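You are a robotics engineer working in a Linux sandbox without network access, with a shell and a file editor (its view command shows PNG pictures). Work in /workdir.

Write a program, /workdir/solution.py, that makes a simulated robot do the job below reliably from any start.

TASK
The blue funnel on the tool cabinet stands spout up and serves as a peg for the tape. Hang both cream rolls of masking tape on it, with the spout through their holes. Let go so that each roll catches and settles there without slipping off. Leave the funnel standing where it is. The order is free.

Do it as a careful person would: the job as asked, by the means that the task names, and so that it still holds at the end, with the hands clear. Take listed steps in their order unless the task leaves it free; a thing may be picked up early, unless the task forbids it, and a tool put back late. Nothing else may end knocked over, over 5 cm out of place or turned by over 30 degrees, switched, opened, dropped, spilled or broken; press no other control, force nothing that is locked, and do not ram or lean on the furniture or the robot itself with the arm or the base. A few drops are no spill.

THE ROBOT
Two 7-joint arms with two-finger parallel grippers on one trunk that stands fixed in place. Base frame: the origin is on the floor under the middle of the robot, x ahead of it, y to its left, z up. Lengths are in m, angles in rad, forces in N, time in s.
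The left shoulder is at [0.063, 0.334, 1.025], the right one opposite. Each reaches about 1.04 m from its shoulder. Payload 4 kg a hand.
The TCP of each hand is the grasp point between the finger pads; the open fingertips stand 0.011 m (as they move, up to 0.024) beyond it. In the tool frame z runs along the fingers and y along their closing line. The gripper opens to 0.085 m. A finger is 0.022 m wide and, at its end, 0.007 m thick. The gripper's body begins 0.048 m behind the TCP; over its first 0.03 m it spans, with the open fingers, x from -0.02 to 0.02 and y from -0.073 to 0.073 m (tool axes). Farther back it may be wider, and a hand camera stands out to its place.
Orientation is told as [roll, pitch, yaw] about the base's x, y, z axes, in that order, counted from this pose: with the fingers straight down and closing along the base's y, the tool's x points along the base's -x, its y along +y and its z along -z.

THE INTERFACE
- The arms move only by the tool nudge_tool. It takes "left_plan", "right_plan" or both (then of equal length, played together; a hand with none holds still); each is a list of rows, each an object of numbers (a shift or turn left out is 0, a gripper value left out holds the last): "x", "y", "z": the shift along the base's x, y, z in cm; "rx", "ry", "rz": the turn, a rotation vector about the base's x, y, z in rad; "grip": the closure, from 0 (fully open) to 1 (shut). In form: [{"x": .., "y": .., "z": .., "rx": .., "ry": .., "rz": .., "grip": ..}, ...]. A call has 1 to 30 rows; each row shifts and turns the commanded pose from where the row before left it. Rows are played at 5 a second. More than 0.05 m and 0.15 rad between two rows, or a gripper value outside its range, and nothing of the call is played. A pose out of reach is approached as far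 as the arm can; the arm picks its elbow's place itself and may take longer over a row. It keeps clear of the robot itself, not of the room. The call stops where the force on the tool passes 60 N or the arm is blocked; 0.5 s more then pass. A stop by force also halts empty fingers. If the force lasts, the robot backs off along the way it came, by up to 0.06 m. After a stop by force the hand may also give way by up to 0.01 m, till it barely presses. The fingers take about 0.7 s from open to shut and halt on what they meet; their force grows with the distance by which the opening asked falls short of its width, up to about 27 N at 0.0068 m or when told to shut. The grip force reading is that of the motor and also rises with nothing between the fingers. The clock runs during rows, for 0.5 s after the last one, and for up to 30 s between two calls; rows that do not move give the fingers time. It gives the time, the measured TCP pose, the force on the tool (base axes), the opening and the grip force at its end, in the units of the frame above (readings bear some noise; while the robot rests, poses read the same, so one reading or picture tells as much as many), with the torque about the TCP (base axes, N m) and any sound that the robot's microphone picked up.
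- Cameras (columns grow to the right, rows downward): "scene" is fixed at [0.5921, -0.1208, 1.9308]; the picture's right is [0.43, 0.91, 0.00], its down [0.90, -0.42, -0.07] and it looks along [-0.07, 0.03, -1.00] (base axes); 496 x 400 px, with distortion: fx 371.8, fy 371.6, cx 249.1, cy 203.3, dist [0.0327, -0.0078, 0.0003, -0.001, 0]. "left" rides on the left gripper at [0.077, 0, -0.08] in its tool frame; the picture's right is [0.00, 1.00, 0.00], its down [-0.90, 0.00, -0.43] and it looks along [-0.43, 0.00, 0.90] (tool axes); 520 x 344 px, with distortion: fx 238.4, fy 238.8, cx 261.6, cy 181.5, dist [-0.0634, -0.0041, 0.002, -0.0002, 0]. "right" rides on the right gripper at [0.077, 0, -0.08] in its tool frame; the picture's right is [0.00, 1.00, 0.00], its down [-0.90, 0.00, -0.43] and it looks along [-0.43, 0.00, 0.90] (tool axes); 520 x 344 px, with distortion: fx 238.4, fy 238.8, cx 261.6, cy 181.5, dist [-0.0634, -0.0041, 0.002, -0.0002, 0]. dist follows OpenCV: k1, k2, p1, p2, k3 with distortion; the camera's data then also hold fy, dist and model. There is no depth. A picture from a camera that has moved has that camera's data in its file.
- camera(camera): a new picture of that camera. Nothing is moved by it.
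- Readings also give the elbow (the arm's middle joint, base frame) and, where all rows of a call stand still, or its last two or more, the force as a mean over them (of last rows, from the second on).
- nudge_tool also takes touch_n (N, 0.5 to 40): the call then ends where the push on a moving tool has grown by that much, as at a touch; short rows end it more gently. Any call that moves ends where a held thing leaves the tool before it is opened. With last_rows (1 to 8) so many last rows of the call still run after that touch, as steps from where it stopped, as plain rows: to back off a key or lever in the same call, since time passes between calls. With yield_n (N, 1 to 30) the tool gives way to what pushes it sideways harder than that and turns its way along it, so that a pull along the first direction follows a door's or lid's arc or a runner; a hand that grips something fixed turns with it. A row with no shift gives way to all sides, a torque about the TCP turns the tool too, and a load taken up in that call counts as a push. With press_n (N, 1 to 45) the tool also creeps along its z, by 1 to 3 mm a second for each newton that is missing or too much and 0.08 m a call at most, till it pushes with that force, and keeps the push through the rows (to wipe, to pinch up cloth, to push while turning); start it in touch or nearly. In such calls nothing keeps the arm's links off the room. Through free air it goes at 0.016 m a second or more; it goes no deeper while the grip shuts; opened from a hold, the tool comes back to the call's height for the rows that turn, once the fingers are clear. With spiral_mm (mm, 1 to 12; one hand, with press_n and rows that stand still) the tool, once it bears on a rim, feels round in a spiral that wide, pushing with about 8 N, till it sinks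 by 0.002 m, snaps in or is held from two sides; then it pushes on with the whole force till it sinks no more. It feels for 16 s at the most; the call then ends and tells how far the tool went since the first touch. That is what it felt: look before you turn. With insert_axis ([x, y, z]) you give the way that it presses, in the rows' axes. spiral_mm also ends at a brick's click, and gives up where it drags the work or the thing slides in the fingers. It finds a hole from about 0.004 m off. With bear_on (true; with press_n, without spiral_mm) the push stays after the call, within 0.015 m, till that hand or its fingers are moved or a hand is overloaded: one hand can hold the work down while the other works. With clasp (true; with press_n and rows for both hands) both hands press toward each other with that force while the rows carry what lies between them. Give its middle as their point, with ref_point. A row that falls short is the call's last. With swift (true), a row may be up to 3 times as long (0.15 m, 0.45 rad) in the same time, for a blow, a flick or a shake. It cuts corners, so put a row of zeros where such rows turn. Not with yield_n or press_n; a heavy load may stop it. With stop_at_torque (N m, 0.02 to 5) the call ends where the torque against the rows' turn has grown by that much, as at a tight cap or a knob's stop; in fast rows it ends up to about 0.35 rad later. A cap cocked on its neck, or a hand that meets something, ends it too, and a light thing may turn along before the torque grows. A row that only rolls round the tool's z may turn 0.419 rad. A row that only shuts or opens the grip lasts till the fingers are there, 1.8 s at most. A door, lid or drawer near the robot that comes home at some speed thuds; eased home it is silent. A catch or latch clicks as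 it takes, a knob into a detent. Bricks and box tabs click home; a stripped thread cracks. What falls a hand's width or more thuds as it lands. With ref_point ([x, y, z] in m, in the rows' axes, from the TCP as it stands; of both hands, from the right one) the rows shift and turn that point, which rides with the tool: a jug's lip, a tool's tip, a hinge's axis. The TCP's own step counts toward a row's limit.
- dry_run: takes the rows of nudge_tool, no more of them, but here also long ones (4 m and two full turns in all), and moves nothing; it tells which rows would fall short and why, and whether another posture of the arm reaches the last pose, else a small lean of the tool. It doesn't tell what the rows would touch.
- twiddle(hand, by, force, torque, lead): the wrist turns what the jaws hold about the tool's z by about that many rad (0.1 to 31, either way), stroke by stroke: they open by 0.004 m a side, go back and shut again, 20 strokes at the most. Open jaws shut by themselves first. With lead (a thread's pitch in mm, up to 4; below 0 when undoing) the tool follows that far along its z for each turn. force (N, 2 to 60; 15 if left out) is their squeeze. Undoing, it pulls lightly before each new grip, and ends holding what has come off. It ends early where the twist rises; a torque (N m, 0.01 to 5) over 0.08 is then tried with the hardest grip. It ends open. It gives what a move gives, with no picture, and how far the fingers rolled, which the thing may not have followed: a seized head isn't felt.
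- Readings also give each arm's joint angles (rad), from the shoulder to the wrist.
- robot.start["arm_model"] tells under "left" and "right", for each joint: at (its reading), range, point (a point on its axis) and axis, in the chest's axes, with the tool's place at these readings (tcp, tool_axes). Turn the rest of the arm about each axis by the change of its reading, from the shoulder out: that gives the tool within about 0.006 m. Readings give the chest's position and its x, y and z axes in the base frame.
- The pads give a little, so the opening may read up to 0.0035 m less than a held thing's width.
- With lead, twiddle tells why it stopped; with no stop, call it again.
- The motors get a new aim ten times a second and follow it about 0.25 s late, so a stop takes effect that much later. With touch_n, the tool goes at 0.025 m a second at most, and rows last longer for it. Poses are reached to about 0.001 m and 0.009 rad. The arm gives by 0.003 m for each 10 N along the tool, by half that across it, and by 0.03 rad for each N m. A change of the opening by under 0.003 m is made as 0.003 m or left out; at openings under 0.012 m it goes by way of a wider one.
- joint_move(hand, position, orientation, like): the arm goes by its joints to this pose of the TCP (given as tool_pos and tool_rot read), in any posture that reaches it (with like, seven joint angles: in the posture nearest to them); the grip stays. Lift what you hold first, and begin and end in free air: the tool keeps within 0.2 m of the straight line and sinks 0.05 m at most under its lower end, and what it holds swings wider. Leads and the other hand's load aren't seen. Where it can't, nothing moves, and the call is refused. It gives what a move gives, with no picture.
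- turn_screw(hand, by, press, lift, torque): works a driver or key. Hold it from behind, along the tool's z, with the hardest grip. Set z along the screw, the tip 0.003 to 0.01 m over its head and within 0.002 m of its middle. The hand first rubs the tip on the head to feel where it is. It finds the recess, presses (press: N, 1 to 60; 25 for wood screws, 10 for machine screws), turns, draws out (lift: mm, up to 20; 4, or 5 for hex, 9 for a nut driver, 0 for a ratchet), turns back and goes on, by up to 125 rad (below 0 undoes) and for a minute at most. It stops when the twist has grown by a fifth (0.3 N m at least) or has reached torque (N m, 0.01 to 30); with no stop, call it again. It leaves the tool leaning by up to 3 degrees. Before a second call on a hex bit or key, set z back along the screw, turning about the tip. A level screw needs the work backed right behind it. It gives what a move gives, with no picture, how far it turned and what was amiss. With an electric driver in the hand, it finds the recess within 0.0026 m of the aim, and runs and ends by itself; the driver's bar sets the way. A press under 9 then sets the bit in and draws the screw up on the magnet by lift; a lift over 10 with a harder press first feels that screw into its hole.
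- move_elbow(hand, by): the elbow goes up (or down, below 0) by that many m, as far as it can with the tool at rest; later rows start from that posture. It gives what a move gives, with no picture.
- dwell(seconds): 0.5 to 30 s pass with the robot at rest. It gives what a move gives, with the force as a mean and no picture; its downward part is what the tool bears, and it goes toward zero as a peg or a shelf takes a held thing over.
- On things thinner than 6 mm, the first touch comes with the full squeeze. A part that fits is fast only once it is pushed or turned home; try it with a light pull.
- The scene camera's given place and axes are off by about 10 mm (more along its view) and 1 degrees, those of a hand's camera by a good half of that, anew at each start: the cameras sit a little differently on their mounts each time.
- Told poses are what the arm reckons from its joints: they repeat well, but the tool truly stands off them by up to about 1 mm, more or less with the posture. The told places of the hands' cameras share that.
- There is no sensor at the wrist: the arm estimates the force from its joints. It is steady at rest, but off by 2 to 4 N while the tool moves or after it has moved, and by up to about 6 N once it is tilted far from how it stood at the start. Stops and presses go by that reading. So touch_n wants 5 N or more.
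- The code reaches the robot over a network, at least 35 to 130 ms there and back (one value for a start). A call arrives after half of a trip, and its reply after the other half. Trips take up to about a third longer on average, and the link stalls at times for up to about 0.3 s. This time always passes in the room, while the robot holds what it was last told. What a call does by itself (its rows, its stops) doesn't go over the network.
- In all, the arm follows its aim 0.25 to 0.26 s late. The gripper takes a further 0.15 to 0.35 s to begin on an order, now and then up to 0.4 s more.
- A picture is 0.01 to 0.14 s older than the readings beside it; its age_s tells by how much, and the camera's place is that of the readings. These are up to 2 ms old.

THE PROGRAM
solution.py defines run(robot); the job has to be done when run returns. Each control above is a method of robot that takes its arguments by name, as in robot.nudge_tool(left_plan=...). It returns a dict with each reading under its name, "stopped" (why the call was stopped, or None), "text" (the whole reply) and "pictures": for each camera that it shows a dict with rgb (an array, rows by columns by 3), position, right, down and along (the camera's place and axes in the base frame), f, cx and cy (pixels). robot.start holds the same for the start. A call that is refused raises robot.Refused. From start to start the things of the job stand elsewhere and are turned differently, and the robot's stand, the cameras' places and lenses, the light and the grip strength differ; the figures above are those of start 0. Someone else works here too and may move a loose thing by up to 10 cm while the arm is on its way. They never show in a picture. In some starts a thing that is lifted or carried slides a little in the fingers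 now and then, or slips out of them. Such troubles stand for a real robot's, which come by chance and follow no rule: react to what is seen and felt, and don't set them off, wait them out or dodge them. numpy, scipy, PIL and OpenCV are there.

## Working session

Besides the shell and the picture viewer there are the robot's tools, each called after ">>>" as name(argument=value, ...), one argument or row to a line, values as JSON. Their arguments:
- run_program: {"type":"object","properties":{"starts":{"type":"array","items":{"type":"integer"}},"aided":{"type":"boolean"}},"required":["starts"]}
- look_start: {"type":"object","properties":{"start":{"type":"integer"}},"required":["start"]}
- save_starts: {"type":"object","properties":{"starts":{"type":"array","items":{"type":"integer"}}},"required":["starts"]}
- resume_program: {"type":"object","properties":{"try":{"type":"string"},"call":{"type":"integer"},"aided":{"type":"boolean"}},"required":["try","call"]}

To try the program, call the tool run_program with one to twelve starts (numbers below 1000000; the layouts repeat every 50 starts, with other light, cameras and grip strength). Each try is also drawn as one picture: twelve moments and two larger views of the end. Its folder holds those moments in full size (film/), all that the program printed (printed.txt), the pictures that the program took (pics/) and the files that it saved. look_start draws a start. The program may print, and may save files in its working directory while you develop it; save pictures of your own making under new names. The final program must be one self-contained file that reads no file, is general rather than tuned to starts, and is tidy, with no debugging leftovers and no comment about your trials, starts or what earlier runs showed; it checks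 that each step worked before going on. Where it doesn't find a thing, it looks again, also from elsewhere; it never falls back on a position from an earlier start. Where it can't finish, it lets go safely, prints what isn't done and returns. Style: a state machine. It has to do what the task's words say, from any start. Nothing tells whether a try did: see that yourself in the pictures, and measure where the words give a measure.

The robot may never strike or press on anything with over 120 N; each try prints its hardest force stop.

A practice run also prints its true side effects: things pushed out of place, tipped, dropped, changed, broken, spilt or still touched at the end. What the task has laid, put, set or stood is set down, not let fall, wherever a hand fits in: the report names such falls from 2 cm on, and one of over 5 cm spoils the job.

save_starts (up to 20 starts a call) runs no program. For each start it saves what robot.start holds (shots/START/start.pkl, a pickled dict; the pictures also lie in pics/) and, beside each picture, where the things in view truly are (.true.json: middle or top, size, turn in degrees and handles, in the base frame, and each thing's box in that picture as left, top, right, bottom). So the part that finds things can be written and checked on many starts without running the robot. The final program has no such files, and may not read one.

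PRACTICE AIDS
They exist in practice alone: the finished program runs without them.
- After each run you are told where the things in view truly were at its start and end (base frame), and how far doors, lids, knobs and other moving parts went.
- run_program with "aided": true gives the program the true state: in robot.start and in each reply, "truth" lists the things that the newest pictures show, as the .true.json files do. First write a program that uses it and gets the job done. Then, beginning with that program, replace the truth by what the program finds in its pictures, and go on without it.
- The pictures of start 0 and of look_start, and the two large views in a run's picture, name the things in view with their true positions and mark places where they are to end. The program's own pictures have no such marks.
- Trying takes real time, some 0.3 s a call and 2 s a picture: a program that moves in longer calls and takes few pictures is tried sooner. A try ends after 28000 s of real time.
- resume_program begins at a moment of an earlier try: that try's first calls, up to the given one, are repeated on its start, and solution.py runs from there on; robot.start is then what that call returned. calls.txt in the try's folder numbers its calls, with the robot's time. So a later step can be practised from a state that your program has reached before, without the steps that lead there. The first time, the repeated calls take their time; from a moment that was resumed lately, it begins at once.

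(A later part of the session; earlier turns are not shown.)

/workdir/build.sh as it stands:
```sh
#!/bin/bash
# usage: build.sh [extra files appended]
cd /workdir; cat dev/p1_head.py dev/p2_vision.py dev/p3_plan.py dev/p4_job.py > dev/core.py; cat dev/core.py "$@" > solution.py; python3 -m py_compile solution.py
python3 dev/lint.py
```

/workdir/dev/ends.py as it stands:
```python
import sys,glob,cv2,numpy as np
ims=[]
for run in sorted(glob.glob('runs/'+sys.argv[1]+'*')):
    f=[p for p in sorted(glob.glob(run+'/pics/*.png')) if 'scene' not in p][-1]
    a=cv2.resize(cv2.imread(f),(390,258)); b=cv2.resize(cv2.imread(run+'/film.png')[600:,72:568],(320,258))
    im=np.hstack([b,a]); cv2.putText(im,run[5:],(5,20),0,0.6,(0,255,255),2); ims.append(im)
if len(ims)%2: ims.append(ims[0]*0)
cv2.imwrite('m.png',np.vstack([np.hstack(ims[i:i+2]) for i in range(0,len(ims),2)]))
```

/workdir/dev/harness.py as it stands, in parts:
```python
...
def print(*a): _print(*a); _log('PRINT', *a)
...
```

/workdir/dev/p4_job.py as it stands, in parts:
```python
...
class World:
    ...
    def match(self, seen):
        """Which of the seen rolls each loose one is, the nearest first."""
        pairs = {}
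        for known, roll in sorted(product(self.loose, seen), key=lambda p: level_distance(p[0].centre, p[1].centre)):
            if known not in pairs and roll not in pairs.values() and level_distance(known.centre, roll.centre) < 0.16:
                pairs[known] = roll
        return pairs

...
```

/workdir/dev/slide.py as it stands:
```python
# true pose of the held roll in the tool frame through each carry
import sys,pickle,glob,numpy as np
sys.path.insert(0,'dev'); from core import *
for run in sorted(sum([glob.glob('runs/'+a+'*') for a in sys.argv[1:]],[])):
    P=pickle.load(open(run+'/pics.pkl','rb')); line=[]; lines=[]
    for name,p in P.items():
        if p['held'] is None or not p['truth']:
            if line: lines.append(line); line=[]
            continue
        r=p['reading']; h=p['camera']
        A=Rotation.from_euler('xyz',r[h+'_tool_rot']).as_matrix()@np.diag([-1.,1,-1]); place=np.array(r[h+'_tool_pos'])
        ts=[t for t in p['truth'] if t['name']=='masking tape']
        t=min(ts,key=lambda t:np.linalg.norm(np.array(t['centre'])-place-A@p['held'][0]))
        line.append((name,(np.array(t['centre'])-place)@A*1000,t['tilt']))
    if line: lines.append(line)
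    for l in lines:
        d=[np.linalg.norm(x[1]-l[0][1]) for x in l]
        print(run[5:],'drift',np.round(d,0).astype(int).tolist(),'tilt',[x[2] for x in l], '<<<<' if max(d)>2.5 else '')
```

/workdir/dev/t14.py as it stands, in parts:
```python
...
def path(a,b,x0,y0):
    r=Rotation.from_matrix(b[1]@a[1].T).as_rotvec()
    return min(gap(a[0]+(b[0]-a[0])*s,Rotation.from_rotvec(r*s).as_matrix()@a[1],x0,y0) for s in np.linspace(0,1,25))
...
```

>>> run_program(
  starts=[134,102,129,115,137,105,158,138,133,4509,131,125],
  aided=true,
)

```text
start 134: the program ran to its end; ended at 77 s after 48 calls; force stops 0; side effects: none; picture: runs/016_start134/film.png
truly, at the start (base frame, m): masking tape middle [0.562, -0.228, 0.972], turned 173.0 degrees; funnel middle [0.722, -0.251, 1.022], turned 174.0 degrees; masking tape middle [0.64, -0.026, 0.972], turned 58.0 degrees; top tool cabinet drawer middle [0.568, 0.0, 0.863], slid to 0.0 (shut 0.0, open 0.375)
truly, at the end (base frame, m): masking tape middle [0.733, -0.25, 1.031], turned 178.0 degrees; funnel middle [0.722, -0.249, 1.022], turned 174.0 degrees; masking tape middle [0.732, -0.251, 1.006], turned 48.0 degrees
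truly, parts that move: top tool cabinet drawer slides from 0 (shut) to 375 (open) mm: 0 at the start, 0 to 0 on the way, 0 at the end; second tool cabinet drawer slides from 0 (shut) to 375 (open) mm: 0 at the start, 0 to 0 on the way, 0 at the end; third tool cabinet drawer slides from 0 (shut) to 375 (open) mm: 0 at the start, 0 to 0 on the way, 0 at the end
Both rolls hang on the funnel.

start 102: the program ran to its end; ended at 81 s after 49 calls; force stops 0; side effects: none; picture: runs/016_start102/film.png
truly, at the start (base frame, m): masking tape middle [0.606, -0.304, 0.972], turned 76.0 degrees; funnel middle [0.782, 0.03, 1.022], turned 103.0 degrees; masking tape middle [0.552, -0.099, 0.972], turned -104.0 degrees; top tool cabinet drawer middle [0.568, -0.05, 0.863], slid to 0.0 (shut 0.0, open 0.375)
truly, at the end (base frame, m): masking tape middle [0.785, 0.022, 1.03], turned 127.0 degrees; funnel middle [0.782, 0.031, 1.022], turned 103.0 degrees; masking tape middle [0.783, 0.021, 1.005], turned -78.0 degrees
truly, parts that move: top tool cabinet drawer slides from 0 (shut) to 375 (open) mm: 0 at the start, 0 to 0 on the way, 0 at the end; second tool cabinet drawer slides from 0 (shut) to 375 (open) mm: 0 at the start, 0 to 0 on the way, 0 at the end; third tool cabinet drawer slides from 0 (shut) to 375 (open) mm: 0 at the start, 0 to 0 on the way, 0 at the end
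Both rolls hang on the funnel.

start 129: the program ran to its end; ended at 81 s after 48 calls; force stops 0; side effects: none; picture: runs/016_start129/film.png
truly, at the start (base frame, m): masking tape middle [0.717, -0.241, 0.972], turned 33.0 degrees; funnel middle [0.839, 0.166, 1.022], turned -85.0 degrees; masking tape middle [0.579, 0.223, 0.972], turned -46.0 degrees; left supply cupboard door middle [0.509, -0.788, 0.92], turned to 0.0 degrees (shut 0.0, open 105.0)
truly, at the end (base frame, m): masking tape middle [0.839, 0.174, 1.03], turned 85.0 degrees; funnel middle [0.838, 0.164, 1.022], turned -90.0 degrees; masking tape middle [0.838, 0.175, 1.005], turned -59.0 degrees
truly, parts that move: left supply cupboard door turns from 0 (shut) to 105 (open) degrees: 0 at the start, 0 to 0 on the way, 0 at the end; top tool cabinet drawer slides from 0 (shut) to 375 (open) mm: 0 at the start, 0 to 0 on the way, 0 at the end; second tool cabinet drawer slides from 0 (shut) to 375 (open) mm: 0 at the start, 0 to 0 on the way, 0 at the end; third tool cabinet drawer slides from 0 (shut) to 375 (open) mm: 0 at the start, 0 to 0 on the way, 0 at the end
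Both rolls hang on the funnel.

start 115: the program ran to its end; ended at 82 s after 48 calls; force stops 0; side effects: none; picture: runs/016_start115/film.png
truly, at the start (base frame, m): masking tape middle [0.627, -0.062, 0.972], turned 178.0 degrees; funnel middle [0.663, -0.233, 1.022], turned 151.0 degrees; masking tape middle [0.619, 0.124, 0.972], turned -71.0 degrees; top tool cabinet drawer middle [0.568, -0.05, 0.863], slid to 0.0 (shut 0.0, open 0.375)
truly, at the end (base frame, m): masking tape middle [0.673, -0.236, 1.031], turned 177.0 degrees; funnel middle [0.663, -0.231, 1.022], turned 151.0 degrees; masking tape middle [0.672, -0.239, 1.006], turned -96.0 degrees
truly, parts that move: top tool cabinet drawer slides from 0 (shut) to 375 (open) mm: 0 at the start, 0 to 0 on the way, 0 at the end; second tool cabinet drawer slides from 0 (shut) to 375 (open) mm: 0 at the start, 0 to 0 on the way, 0 at the end; third tool cabinet drawer slides from 0 (shut) to 375 (open) mm: 0 at the start, 0 to 0 on the way, 0 at the end
Both rolls hang on the funnel.

start 137: the program ran to its end; ended at 79 s after 48 calls; force stops 0; side effects: none; picture: runs/016_start137/film.png
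truly, at the start (base frame, m): masking tape middle [0.512, -0.281, 0.972], turned -171.0 degrees; funnel middle [0.643, -0.096, 1.022], turned -87.0 degrees; masking tape middle [0.691, 0.145, 0.972], turned -12.0 degrees; top tool cabinet drawer middle [0.568, -0.05, 0.863], slid to 0.0 (shut 0.0, open 0.375)
truly, at the end (base frame, m): masking tape middle [0.642, -0.084, 1.006], turned -155.0 degrees; funnel middle [0.643, -0.094, 1.022], turned -87.0 degrees; masking tape middle [0.644, -0.083, 1.031], turned -38.0 degrees
truly, parts that move: top tool cabinet drawer slides from 0 (shut) to 375 (open) mm: 0 at the start, 0 to 0 on the way, 0 at the end; second tool cabinet drawer slides from 0 (shut) to 375 (open) mm: 0 at the start, 0 to 0 on the way, 0 at the end; third tool cabinet drawer slides from 0 (shut) to 375 (open) mm: 0 at the start, 0 to 0 on the way, 0 at the end
Both rolls hang on the funnel.

start 105: the program ran to its end; ended at 94 s after 55 calls; force stops 0; side effects: none; picture: runs/016_start105/film.png
truly, at the start (base frame, m): masking tape middle [0.553, -0.161, 0.972], turned -46.0 degrees; funnel middle [0.538, 0.181, 1.022], turned -2.0 degrees; masking tape middle [0.746, 0.253, 0.972], turned -68.0 degrees; top tool cabinet drawer middle [0.568, 0.0, 0.863], slid to 0.0 (shut 0.0, open 0.375)
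truly, at the end (base frame, m): masking tape middle [0.528, 0.18, 1.005], turned -1.0 degrees; funnel middle [0.538, 0.18, 1.022], turned 0.0 degrees; masking tape middle [0.528, 0.181, 1.03], turned -69.0 degrees
truly, parts that move: top tool cabinet drawer slides from 0 (shut) to 375 (open) mm: 0 at the start, 0 to 0 on the way, 0 at the end; second tool cabinet drawer slides from 0 (shut) to 375 (open) mm: 0 at the start, 0 to 0 on the way, 0 at the end; third tool cabinet drawer slides from 0 (shut) to 375 (open) mm: 0 at the start, 0 to 0 on the way, 0 at the end
align: the roll has moved
Both rolls hang on the funnel.

start 158: the program ran to its end; ended at 85 s after 54 calls; force stops 0; side effects: none; picture: runs/016_start158/film.png
truly, at the start (base frame, m): masking tape middle [0.606, 0.068, 0.972], turned 39.0 degrees; funnel middle [0.842, 0.29, 1.022], turned -123.0 degrees; masking tape middle [0.587, 0.26, 0.972], turned -166.0 degrees; top tool cabinet drawer middle [0.618, 0.05, 0.863], slid to 0.0 (shut 0.0, open 0.375)
truly, at the end (base frame, m): masking tape middle [0.847, 0.299, 1.005], turned 86.0 degrees; funnel middle [0.841, 0.292, 1.022], turned -124.0 degrees; masking tape middle [0.847, 0.299, 1.03], turned -150.0 degrees
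truly, parts that move: top tool cabinet drawer slides from 0 (shut) to 375 (open) mm: 0 at the start, 0 to 0 on the way, 0 at the end; second tool cabinet drawer slides from 0 (shut) to 375 (open) mm: 0 at the start, 0 to 0 on the way, 0 at the end; third tool cabinet drawer slides from 0 (shut) to 375 (open) mm: 0 at the start, 0 to 0 on the way, 0 at the end
align: the roll has moved
Both rolls hang on the funnel.

start 138: the program ran to its end; ended at 79 s after 48 calls; force stops 0; side effects: none; picture: runs/016_start138/film.png
truly, at the start (base frame, m): masking tape middle [0.511, -0.008, 0.972], turned 46.0 degrees; funnel middle [0.77, 0.125, 1.022], turned 33.0 degrees; masking tape middle [0.719, -0.182, 0.972], turned 97.0 degrees; top tool cabinet drawer middle [0.568, 0.05, 0.863], slid to 0.0 (shut 0.0, open 0.375)
truly, at the end (base frame, m): masking tape middle [0.763, 0.123, 1.006], turned 72.0 degrees; funnel middle [0.772, 0.13, 1.022], turned 34.0 degrees; masking tape middle [0.765, 0.125, 1.031], turned 102.0 degrees
truly, parts that move: top tool cabinet drawer slides from 0 (shut) to 375 (open) mm: 0 at the start, 0 to 0 on the way, 0 at the end; second tool cabinet drawer slides from 0 (shut) to 375 (open) mm: 0 at the start, 0 to 0 on the way, 0 at the end; third tool cabinet drawer slides from 0 (shut) to 375 (open) mm: 0 at the start, 0 to 0 on the way, 0 at the end
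Both rolls hang on the funnel.

start 133: the program ran to its end; ended at 79 s after 48 calls; force stops 0; side effects: none; picture: runs/016_start133/film.png
truly, at the start (base frame, m): masking tape middle [0.732, -0.231, 0.972], turned -116.0 degrees; funnel middle [0.753, -0.05, 1.022], turned 109.0 degrees; masking tape middle [0.687, 0.141, 0.972], turned -117.0 degrees; top tool cabinet drawer middle [0.618, -0.05, 0.863], slid to 0.0 (shut 0.0, open 0.375)
truly, at the end (base frame, m): masking tape middle [0.758, -0.06, 1.03], turned -118.0 degrees; funnel middle [0.753, -0.05, 1.022], turned 109.0 degrees; masking tape middle [0.756, -0.058, 1.005], turned -132.0 degrees
truly, parts that move: top tool cabinet drawer slides from 0 (shut) to 375 (open) mm: 0 at the start, 0 to 0 on the way, 0 at the end; second tool cabinet drawer slides from 0 (shut) to 375 (open) mm: 0 at the start, 0 to 0 on the way, 0 at the end; third tool cabinet drawer slides from 0 (shut) to 375 (open) mm: 0 at the start, 0 to 0 on the way, 0 at the end
Both rolls hang on the funnel.

start 4509: the program ran to its end; ended at 85 s after 51 calls; force stops 0; side effects: none; picture: runs/016_start4509/film.png
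truly, at the start (base frame, m): masking tape middle [0.57, -0.025, 0.972], turned 167.0 degrees; funnel middle [0.68, 0.175, 1.022], turned 80.0 degrees; masking tape middle [0.512, 0.297, 0.972], turned 125.0 degrees; top tool cabinet drawer middle [0.568, 0.05, 0.863], slid to 0.0 (shut 0.0, open 0.375)
truly, at the end (base frame, m): masking tape middle [0.68, 0.165, 1.03], turned -176.0 degrees; funnel middle [0.679, 0.176, 1.022], turned 80.0 degrees; masking tape middle [0.677, 0.167, 1.005], turned 109.0 degrees
truly, parts that move: top tool cabinet drawer slides from 0 (shut) to 375 (open) mm: 0 at the start, 0 to 0 on the way, 0 at the end; second tool cabinet drawer slides from 0 (shut) to 375 (open) mm: 0 at the start, 0 to 0 on the way, 0 at the end; third tool cabinet drawer slides from 0 (shut) to 375 (open) mm: 0 at the start, 0 to 0 on the way, 0 at the end
Both rolls hang on the funnel.

start 131: the program ran to its end; ended at 79 s after 48 calls; force stops 0; side effects: none; picture: runs/016_start131/film.png
truly, at the start (base frame, m): masking tape middle [0.63, -0.189, 0.972], turned -162.0 degrees; funnel middle [0.808, 0.089, 1.022], turned 33.0 degrees; masking tape middle [0.511, -0.026, 0.972], turned -107.0 degrees; top tool cabinet drawer middle [0.568, 0.0, 0.863], slid to 0.0 (shut 0.0, open 0.375)
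truly, at the end (base frame, m): masking tape middle [0.798, 0.084, 1.005], turned -145.0 degrees; funnel middle [0.807, 0.089, 1.022], turned 34.0 degrees; masking tape middle [0.799, 0.082, 1.03], turned -79.0 degrees
truly, parts that move: top tool cabinet drawer slides from 0 (shut) to 375 (open) mm: 0 at the start, 0 to 0 on the way, 0 at the end; second tool cabinet drawer slides from 0 (shut) to 375 (open) mm: 0 at the start, 0 to 0 on the way, 0 at the end; third tool cabinet drawer slides from 0 (shut) to 375 (open) mm: 0 at the start, 0 to 0 on the way, 0 at the end
Both rolls hang on the funnel.

start 125: the program ran to its end; ended at 90 s after 54 calls; force stops 0; side effects: none; picture: runs/016_start125/film.png
truly, at the start (base frame, m): masking tape middle [0.532, 0.029, 0.972], turned 52.0 degrees; funnel middle [0.774, 0.211, 1.022], turned 38.0 degrees; masking tape middle [0.47, 0.209, 0.972], turned 113.0 degrees; top tool cabinet drawer middle [0.518, 0.05, 0.863], slid to 0.0 (shut 0.0, open 0.375); tape measure middle [0.779, -0.109, 0.993], turned -90.0 degrees
truly, at the end (base frame, m): masking tape middle [0.766, 0.208, 1.031], turned 58.0 degrees; funnel middle [0.774, 0.214, 1.022], turned 38.0 degrees; masking tape middle [0.765, 0.207, 1.006], turned 139.0 degrees
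truly, parts that move: top tool cabinet drawer slides from 0 (shut) to 375 (open) mm: 0 at the start, 0 to 0 on the way, 0 at the end; second tool cabinet drawer slides from 0 (shut) to 375 (open) mm: 0 at the start, 0 to 0 on the way, 0 at the end
align: the roll has moved
Both rolls hang on the funnel.
```

```bash
cd /workdir; python3 dev/stats.py 016; python3 dev/slide.py 016 | awk '{m=0; s=$0; gsub(/[^0-9 ]/," ",s); n=split(s,a," "); for(i=3;i<=n;i++) if(a[i]>m)m=a[i]; if(m>2) print}'; python3 - <<'EOF'
import re,glob,numpy as np,ast
E=[];Q=[];F=[]
for f in glob.glob('runs/016*/log.txt'):
    for l in open(f):
        m=re.match(r'\s+t=\S+ (\w+) rows=\d+ p=(\[.*?\]) F=(\[.*?\]) .* q=(\[.*?\]) elbow=(\[.*?\])(.*)',l)
        if m:
            e=ast.literal_eval(m[5]); E.append([e[0],e[1]*(1 if m[1]=='left' else -1),e[2]]); Q.append(ast.literal_eval(m[4])); F.append(np.linalg.norm(ast.literal_eval(m[3])))
            if m[6].strip(): print(f,l)
print('elbow',np.min(E,0),np.max(E,0)); print('q',np.min(Q,0),np.max(Q,0)); print('F',max(F))
EOF
```

```text
016_start102 ['ahead 8 w 20.0 f 22', 'ahead 9 w 20.0 f 22'] funnel moved 1 rolls [(1.005, 1, 2), (1.03, 1, 2)]
016_start105 ['ahead 7 w 19.5 f 39', 'ahead 9 w 17.9 f 39'] funnel moved 1 rolls [(1.005, 0, 1), (1.03, 1, 1)]
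016_start115 ['ahead 8 w 17.6 f 40', 'ahead 8 w 18.2 f 40'] funnel moved 2 rolls [(1.006, 3, 4), (1.031, 1, 4)]
016_start125 ['ahead 9 w 20.0 f 25', 'ahead 10 w 18.9 f 25'] funnel moved 3 rolls [(1.006, 1, 2), (1.031, 0, 2)]
016_start129 ['ahead 10 w 19.4 f 21', 'ahead 6 w 19.4 f 22'] funnel moved 2 rolls [(1.005, 1, 1), (1.03, 1, 1)]
016_start131 ['ahead 8 w 20.0 f 38', 'ahead 8 w 20.0 f 37'] funnel moved 1 rolls [(1.005, 1, 2), (1.03, 1, 2)]
016_start133 ['ahead 7 w 20.0 f 25', 'ahead 8 w 19.2 f 26'] funnel moved 0 rolls [(1.005, 1, 2), (1.03, 2, 2)]
016_start134 ['ahead 8 w 19.6 f 33', 'ahead 10 w 19.2 f 33'] funnel moved 2 rolls [(1.006, 1, 1), (1.031, 1, 1)]
016_start137 ['ahead 9 w 19.9 f 32', 'ahead 8 w 19.9 f 32'] funnel moved 2 rolls [(1.006, 0, 2), (1.031, 2, 2)]
016_start138 ['ahead 8 w 19.5 f 42', 'ahead 8 w 18.0 f 42'] funnel moved 5 rolls [(1.006, 2, 3), (1.031, 1, 3)]
016_start158 ['ahead 10 w 19.6 f 25', 'ahead 8 w 19.9 f 25'] funnel moved 2 rolls [(1.005, 1, 2), (1.03, 1, 2)]
016_start4509 ['ahead 10 w 19.9 f 40', 'ahead 9 w 17.6 f 39'] funnel moved 1 rolls [(1.005, 1, 2), (1.03, 3, 2)]
elbow [-0.06  0.14  1.28] [0.36 0.51 1.45]
q [-0.48 -0.5  -0.6   0.65 -1.17  0.26 -1.5 ] [1.49 0.93 1.   2.22 1.01 1.92 1.53]
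F 5.396295025292817
```

```bash
cd /workdir; ./build.sh; diff dev/final_candidate.py solution.py; cp solution.py dev/final_candidate.py; awk 'length>120' solution.py; tail -4 solution.py; md5sum solution.py
```

```text
unused globals: []
45a46
> REST = np.array([0.28, 0.38, 1.22])                         # where the left hand waits; the right one opposite
455c456,457
<         return excess(0.045 - gap, 0.008) + excess(0.015 - hand_gap(place, axes, self.world.rim), 0.008)
---
>         return (excess(0.045 - gap, 0.008) + excess(0.015 - hand_gap(place, axes, self.world.rim), 0.008)
>                 + excess(self.world.overhang(corners) - 0.05, 0.012))
596,597c598,599
<         """Puts these hands beside the robot, out of the other's way and out of the scene camera's."""
<         rests = {hand: (np.array([0.27, 0.46 * side, 1.22]), hand_axes(0.0, 0.15)) for hand, side in SIDES.items()}
---
>         """Puts these hands before their shoulders, out of the other's way and out of the scene camera's."""
>         rests = {hand: (REST * [1, side, 1], hand_axes(0.0, 0.15)) for hand, side in SIDES.items()}
654a657,662
> 
>     def overhang(self, points):
>         """How far the points stand out past the cabinet's ends, beside which other furniture may stand."""
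>         if not len(self.rim):
>             return 0.0
>         return max(points[:, 1].max() - self.rim[:, 1].max(), self.rim[:, 1].min() - points[:, 1].min())


def run(robot):
    Job(robot).run()
a5d96e777066fed18d70f62c288c951f  solution.py
```

>>> run_program(
  starts=[40,41,42,43,44,45,46,47,48,49],
  aided=false,
)

```text
start 40: the program ran to its end; ended at 80 s after 48 calls; force stops 0; side effects: none; picture: runs/017_start40/film.png
truly, at the start (base frame, m): masking tape middle [0.663, -0.125, 0.972], turned 45.0 degrees; funnel middle [0.778, 0.046, 1.022], turned 1.0 degrees; masking tape middle [0.693, 0.273, 0.972], turned 166.0 degrees
truly, at the end (base frame, m): masking tape middle [0.77, 0.047, 1.005], turned 61.0 degrees; funnel middle [0.779, 0.046, 1.022], turned 0.0 degrees; masking tape middle [0.771, 0.047, 1.03], turned 139.0 degrees
truly, parts that move: top tool cabinet drawer slides from 0 (shut) to 375 (open) mm: 0 at the start, 0 to 0 on the way, 0 at the end; second tool cabinet drawer slides from 0 (shut) to 375 (open) mm: 0 at the start, 0 to 0 on the way, 0 at the end; third tool cabinet drawer slides from 0 (shut) to 375 (open) mm: 0 at the start, 0 to 0 on the way, 0 at the end
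Both rolls hang on the funnel.

start 41: the program ran to its end; ended at 100 s after 57 calls; force stops 0; side effects: none; picture: runs/017_start41/film.png
truly, at the start (base frame, m): masking tape middle [0.559, -0.186, 0.972], turned -115.0 degrees; funnel middle [0.735, 0.028, 1.022], turned 51.0 degrees; masking tape middle [0.511, 0.057, 0.972], turned -147.0 degrees; top tool cabinet drawer middle [0.568, 0.05, 0.863], slid to 0.0 (shut 0.0, open 0.375)
truly, at the end (base frame, m): masking tape middle [0.727, 0.019, 1.007], turned -113.0 degrees; funnel middle [0.733, 0.025, 1.022], turned 51.0 degrees; masking tape middle [0.728, 0.018, 1.032], turned -177.0 degrees
truly, parts that move: top tool cabinet drawer slides from 0 (shut) to 375 (open) mm: 0 at the start, 0 to 0 on the way, 0 at the end; second tool cabinet drawer slides from 0 (shut) to 375 (open) mm: 0 at the start, 0 to 0 on the way, 0 at the end; third tool cabinet drawer slides from 0 (shut) to 375 (open) mm: 0 at the start, 0 to 0 on the way, 0 at the end
align: the roll isn't where it was
Both rolls hang on the funnel.

start 42: the program ran to its end; ended at 81 s after 48 calls; force stops 0; side effects: none; picture: runs/017_start42/film.png
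truly, at the start (base frame, m): masking tape middle [0.458, -0.174, 0.972], turned -157.0 degrees; funnel middle [0.733, 0.084, 1.022], turned -175.0 degrees; masking tape middle [0.458, 0.123, 0.972], turned -99.0 degrees; top tool cabinet drawer middle [0.518, -0.05, 0.863], slid to 0.0 (shut 0.0, open 0.375)
truly, at the end (base frame, m): masking tape middle [0.743, 0.087, 1.005], turned -115.0 degrees; funnel middle [0.734, 0.087, 1.022], turned -175.0 degrees; masking tape middle [0.744, 0.087, 1.03], turned -82.0 degrees
truly, parts that move: top tool cabinet drawer slides from 0 (shut) to 375 (open) mm: 0 at the start, 0 to 0 on the way, 0 at the end; second tool cabinet drawer slides from 0 (shut) to 375 (open) mm: 0 at the start, 0 to 0 on the way, 0 at the end; third tool cabinet drawer slides from 0 (shut) to 375 (open) mm: 0 at the start, 0 to 0 on the way, 0 at the end
Both rolls hang on the funnel.

start 43: the program ran to its end; ended at 93 s after 56 calls; force stops 0; side effects: none; picture: runs/017_start43/film.png
truly, at the start (base frame, m): masking tape middle [0.565, -0.28, 0.972], turned -26.0 degrees; funnel middle [0.796, 0.083, 1.022], turned -91.0 degrees; masking tape middle [0.56, 0.155, 0.972], turned -129.0 degrees; top tool cabinet drawer middle [0.568, -0.05, 0.863], slid to 0.0 (shut 0.0, open 0.375)
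truly, at the end (base frame, m): masking tape middle [0.795, 0.092, 1.005], turned -2.0 degrees; funnel middle [0.795, 0.081, 1.022], turned -92.0 degrees; masking tape middle [0.796, 0.092, 1.03], turned -143.0 degrees
truly, parts that move: top tool cabinet drawer slides from 0 (shut) to 375 (open) mm: 0 at the start, 0 to 0 on the way, 0 at the end; second tool cabinet drawer slides from 0 (shut) to 375 (open) mm: 0 at the start, 0 to 0 on the way, 0 at the end; third tool cabinet drawer slides from 0 (shut) to 375 (open) mm: 0 at the start, 0 to 0 on the way, 0 at the end
align: the roll isn't where it was
Both rolls hang on the funnel.

start 44: the program ran to its end; ended at 84 s after 54 calls; force stops 0; side effects: none; picture: runs/017_start44/film.png
truly, at the start (base frame, m): masking tape middle [0.546, -0.162, 0.972], turned -44.0 degrees; funnel middle [0.791, 0.053, 1.022], turned 128.0 degrees; masking tape middle [0.607, 0.169, 0.972], turned 141.0 degrees; top tool cabinet drawer middle [0.568, 0.05, 0.863], slid to 0.0 (shut 0.0, open 0.375)
truly, at the end (base frame, m): masking tape middle [0.796, 0.044, 1.005], turned -23.0 degrees; funnel middle [0.79, 0.05, 1.022], turned 127.0 degrees; masking tape middle [0.797, 0.041, 1.03], turned 123.0 degrees
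truly, parts that move: top tool cabinet drawer slides from 0 (shut) to 375 (open) mm: 0 at the start, 0 to 0 on the way, 0 at the end; second tool cabinet drawer slides from 0 (shut) to 375 (open) mm: 0 at the start, 0 to 0 on the way, 0 at the end; third tool cabinet drawer slides from 0 (shut) to 375 (open) mm: 0 at the start, 0 to 0 on the way, 0 at the end
align: the roll has moved
Both rolls hang on the funnel.

start 45: the program ran to its end; ended at 86 s after 49 calls; force stops 0; side effects: none; picture: runs/017_start45/film.png
truly, at the start (base frame, m): masking tape middle [0.774, -0.263, 0.972], turned -103.0 degrees; funnel middle [0.849, 0.054, 1.022], turned -120.0 degrees; masking tape middle [0.632, 0.159, 0.972], turned 41.0 degrees; left supply cupboard door middle [0.509, -0.788, 0.92], turned to 0.0 degrees (shut 0.0, open 105.0)
truly, at the end (base frame, m): masking tape middle [0.853, 0.062, 1.03], turned -49.0 degrees; funnel middle [0.847, 0.053, 1.022], turned -120.0 degrees; masking tape middle [0.853, 0.062, 1.005], turned 1.0 degrees
truly, parts that move: left supply cupboard door turns from 0 (shut) to 105 (open) degrees: 0 at the start, 0 to 0 on the way, 0 at the end; top tool cabinet drawer slides from 0 (shut) to 375 (open) mm: 0 at the start, 0 to 0 on the way, 0 at the end; second tool cabinet drawer slides from 0 (shut) to 375 (open) mm: 0 at the start, 0 to 0 on the way, 0 at the end; third tool cabinet drawer slides from 0 (shut) to 375 (open) mm: 0 at the start, 0 to 0 on the way, 0 at the end
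Both rolls hang on the funnel.

start 46: the program ran to its end; ended at 78 s after 50 calls; force stops 0; side effects: none; picture: runs/017_start46/film.png
truly, at the start (base frame, m): masking tape middle [0.543, -0.324, 0.972], turned 3.0 degrees; funnel middle [0.813, -0.065, 1.022], turned -149.0 degrees; masking tape middle [0.629, -0.139, 0.972], turned 50.0 degrees; top tool cabinet drawer middle [0.568, -0.05, 0.863], slid to 0.0 (shut 0.0, open 0.375)
truly, at the end (base frame, m): masking tape middle [0.822, -0.069, 1.03], turned 44.0 degrees; funnel middle [0.813, -0.07, 1.022], turned -149.0 degrees; masking tape middle [0.822, -0.065, 1.005], turned 31.0 degrees
truly, parts that move: top tool cabinet drawer slides from 0 (shut) to 375 (open) mm: 0 at the start, 0 to 0 on the way, 0 at the end; second tool cabinet drawer slides from 0 (shut) to 375 (open) mm: 0 at the start, 0 to 0 on the way, 0 at the end; third tool cabinet drawer slides from 0 (shut) to 375 (open) mm: 0 at the start, 0 to 0 on the way, 0 at the end
Both rolls hang on the funnel.

start 47: the program ran to its end; ended at 88 s after 54 calls; force stops 0; side effects: none; picture: runs/017_start47/film.png
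truly, at the start (base frame, m): masking tape middle [0.597, -0.166, 0.972], turned 68.0 degrees; funnel middle [0.857, -0.089, 1.022], turned 132.0 degrees; masking tape middle [0.567, 0.036, 0.972], turned 70.0 degrees; left supply cupboard door middle [0.509, -0.838, 0.92], turned to 0.0 degrees (shut 0.0, open 105.0)
truly, at the end (base frame, m): masking tape middle [0.864, -0.097, 1.007], turned 29.0 degrees; funnel middle [0.857, -0.09, 1.022], turned 132.0 degrees; masking tape middle [0.865, -0.098, 1.032], turned 88.0 degrees
truly, parts that move: left supply cupboard door turns from 0 (shut) to 105 (open) degrees: 0 at the start, 0 to 0 on the way, 0 at the end; top tool cabinet drawer slides from 0 (shut) to 375 (open) mm: 0 at the start, 0 to 0 on the way, 0 at the end; second tool cabinet drawer slides from 0 (shut) to 375 (open) mm: 0 at the start, 0 to 0 on the way, 0 at the end; third tool cabinet drawer slides from 0 (shut) to 375 (open) mm: 0 at the start, 0 to 0 on the way, 0 at the end
align: the roll has moved
Both rolls hang on the funnel.

start 48: the program ran to its end; ended at 93 s after 56 calls; force stops 0; side effects: none; picture: runs/017_start48/film.png
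truly, at the start (base frame, m): masking tape middle [0.56, -0.23, 0.972], turned -19.0 degrees; funnel middle [0.832, 0.037, 1.022], turned -63.0 degrees; masking tape middle [0.575, 0.122, 0.972], turned 8.0 degrees; top tool cabinet drawer middle [0.568, -0.05, 0.863], slid to 0.0 (shut 0.0, open 0.375)
truly, at the end (base frame, m): masking tape middle [0.828, 0.047, 1.005], turned -4.0 degrees; funnel middle [0.832, 0.037, 1.022], turned -63.0 degrees; masking tape middle [0.827, 0.045, 1.03], turned -15.0 degrees
truly, parts that move: top tool cabinet drawer slides from 0 (shut) to 375 (open) mm: 0 at the start, 0 to 0 on the way, 0 at the end; second tool cabinet drawer slides from 0 (shut) to 375 (open) mm: 0 at the start, 0 to 0 on the way, 0 at the end; third tool cabinet drawer slides from 0 (shut) to 375 (open) mm: 0 at the start, 0 to 0 on the way, 0 at the end
align: the roll isn't where it was
Both rolls hang on the funnel.

start 49: the program ran to its end; ended at 78 s after 50 calls; force stops 0; side effects: none; picture: runs/017_start49/film.png
truly, at the start (base frame, m): masking tape middle [0.538, -0.001, 0.972], turned -122.0 degrees; funnel middle [0.73, 0.255, 1.022], turned 20.0 degrees; masking tape middle [0.529, 0.282, 0.972], turned -86.0 degrees; top tool cabinet drawer middle [0.568, 0.05, 0.863], slid to 0.0 (shut 0.0, open 0.375); tape measure middle [0.829, 0.078, 0.993], turned -90.0 degrees
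truly, at the end (base frame, m): masking tape middle [0.721, 0.252, 1.005], turned -102.0 degrees; funnel middle [0.731, 0.254, 1.022], turned 20.0 degrees; masking tape middle [0.722, 0.25, 1.03], turned -96.0 degrees
truly, parts that move: top tool cabinet drawer slides from 0 (shut) to 375 (open) mm: 0 at the start, 0 to 0 on the way, 0 at the end; second tool cabinet drawer slides from 0 (shut) to 375 (open) mm: 0 at the start, 0 to 0 on the way, 0 at the end; third tool cabinet drawer slides from 0 (shut) to 375 (open) mm: 0 at the start, 0 to 0 on the way, 0 at the end
Both rolls hang on the funnel.
```

```bash
cd /workdir; python3 dev/ends.py 017; cp m.png m1.png; for s in 41 43 48 44 47; do echo $s $(ls runs/017_start$s/pics/*.png | xargs -n1 basename | tr '\n' ' '); done; python3 - <<'EOF'
import glob,cv2,numpy as np,os
rows=[]
for s in (41,43,48,44,47):
    fs=sorted(glob.glob(f'runs/017_start{s}/pics/*.png')); sc=[i for i,f in enumerate(fs) if 'scene' in f]
    if s in (41,43,48):
        k=sc[-1]; pick=[fs[k-3],fs[k-2],fs[k-1],fs[k]]
        ims=[]
        for f in pick:
            im=cv2.resize(cv2.imread(f),(390,280)); cv2.putText(im,f'{s} '+os.path.basename(f),(5,20),0,0.6,(0,255,255),2); ims.append(im)
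        rows.append(np.hstack(ims))
cv2.imwrite('m.png',np.vstack(rows))
EOF
```

```text
41 000_left.png 000_right.png 000_scene.png 001_scene.png 006_left.png 009_left.png 011_left.png 014_scene.png 016_left.png 019_left.png 022_left.png 024_left.png 026_left.png 029_left.png 031_left.png 034_left.png 041_left.png 045_right.png 048_right.png 050_right.png 053_right.png 055_right.png 057_right.png 060_right.png 062_right.png 070_right.png
43 000_left.png 000_right.png 000_scene.png 001_scene.png 006_left.png 009_left.png 011_left.png 014_scene.png 017_left.png 019_left.png 022_left.png 024_left.png 026_left.png 029_left.png 031_left.png 034_left.png 041_left.png 044_left.png 046_left.png 049_left.png 051_left.png 053_left.png 056_left.png 058_left.png 061_left.png 068_left.png
48 000_left.png 000_right.png 000_scene.png 001_scene.png 006_left.png 009_left.png 011_left.png 013_left.png 016_left.png 018_left.png 021_left.png 023_left.png 031_left.png 033_left.png 036_left.png 038_left.png 041_scene.png 043_left.png 046_left.png 048_left.png 050_left.png 053_left.png 055_left.png 058_left.png 060_left.png 068_left.png
44 000_left.png 000_right.png 000_scene.png 001_scene.png 006_left.png 009_left.png 011_left.png 014_left.png 016_left.png 019_left.png 021_left.png 023_left.png 026_left.png 028_left.png 031_left.png 038_left.png 041_left.png 043_left.png 046_left.png 048_left.png 050_left.png 053_left.png 055_left.png 058_left.png 065_left.png
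47 000_left.png 000_right.png 000_scene.png 001_scene.png 006_right.png 009_right.png 011_right.png 014_right.png 016_right.png 019_right.png 021_right.png 023_right.png 026_right.png 028_right.png 031_right.png 038_right.png 041_right.png 043_right.png 046_right.png 048_right.png 050_right.png 053_right.png 055_right.png 058_right.png 065_right.png
```

View /workdir/m.png

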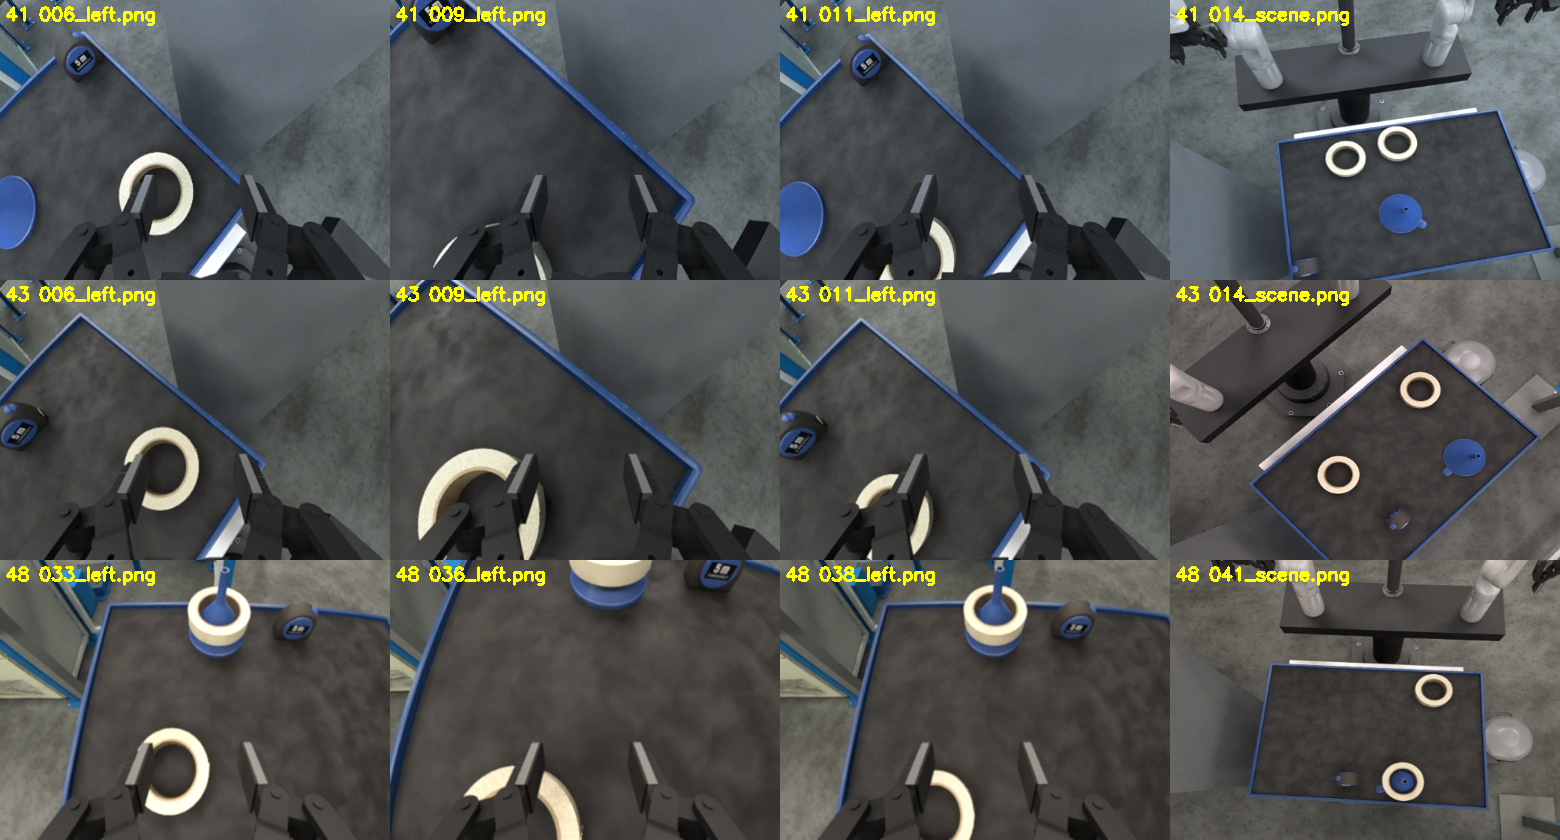

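View /workdir/m1.png

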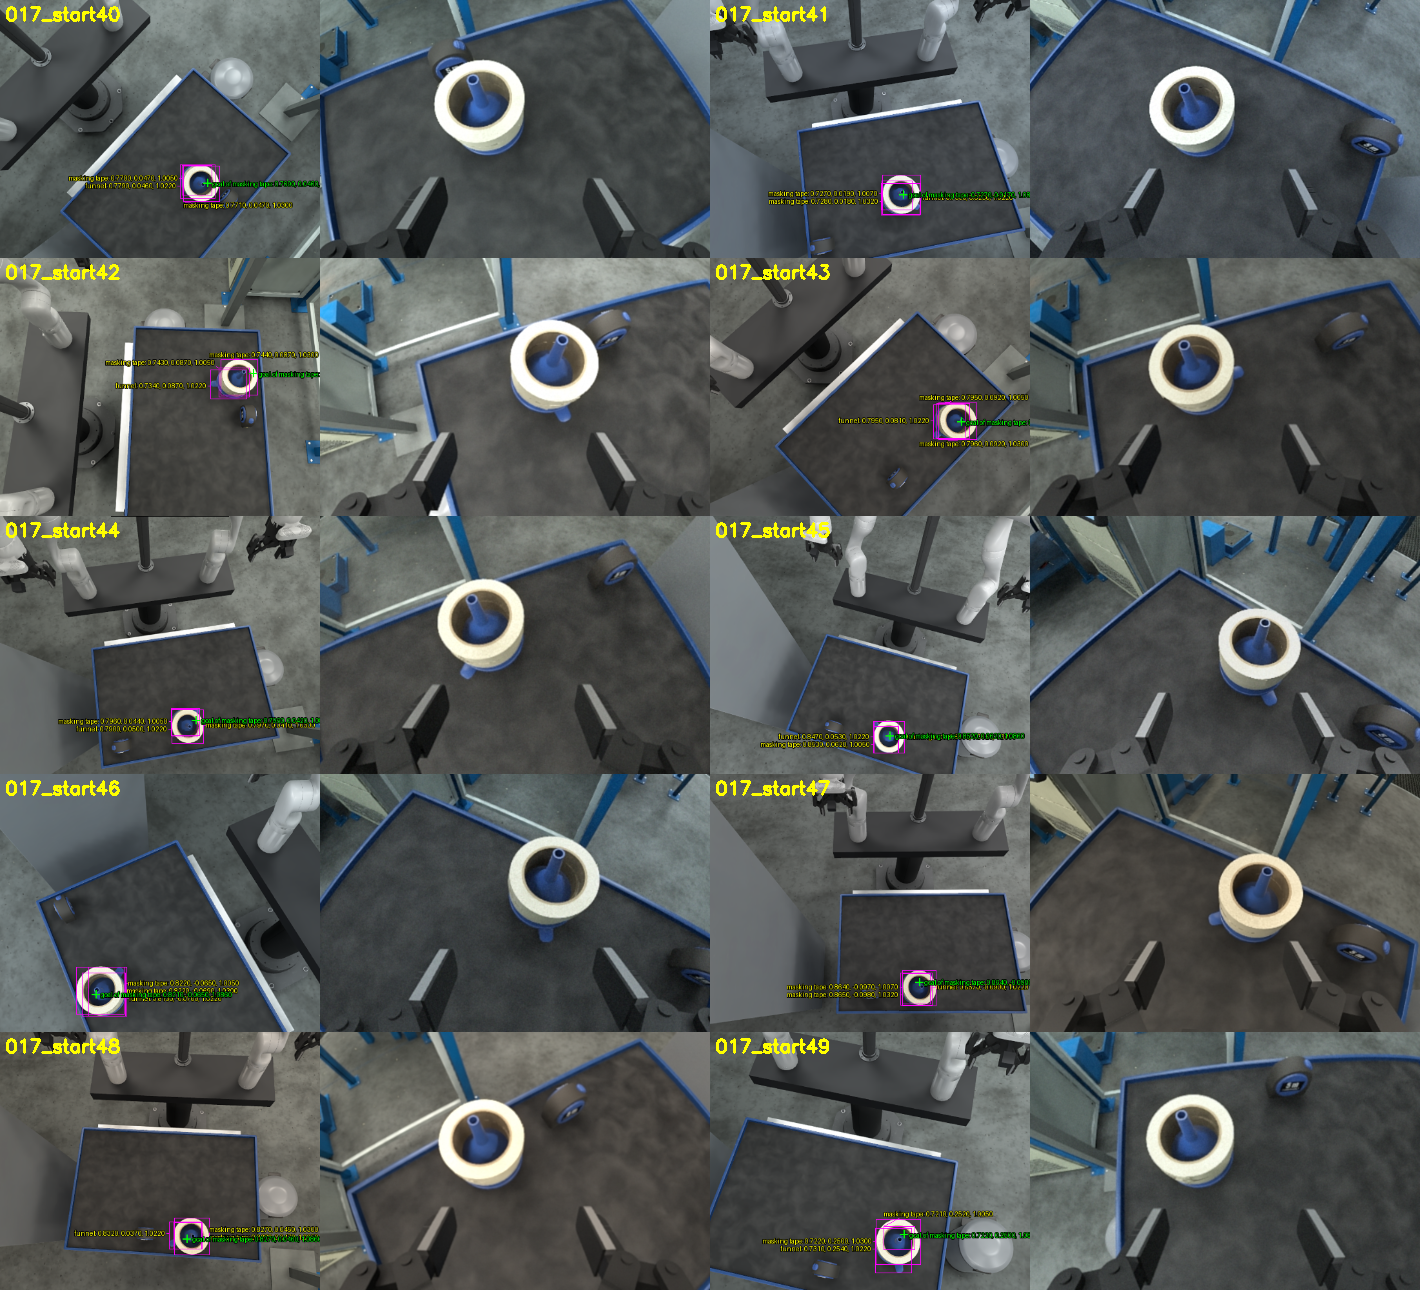

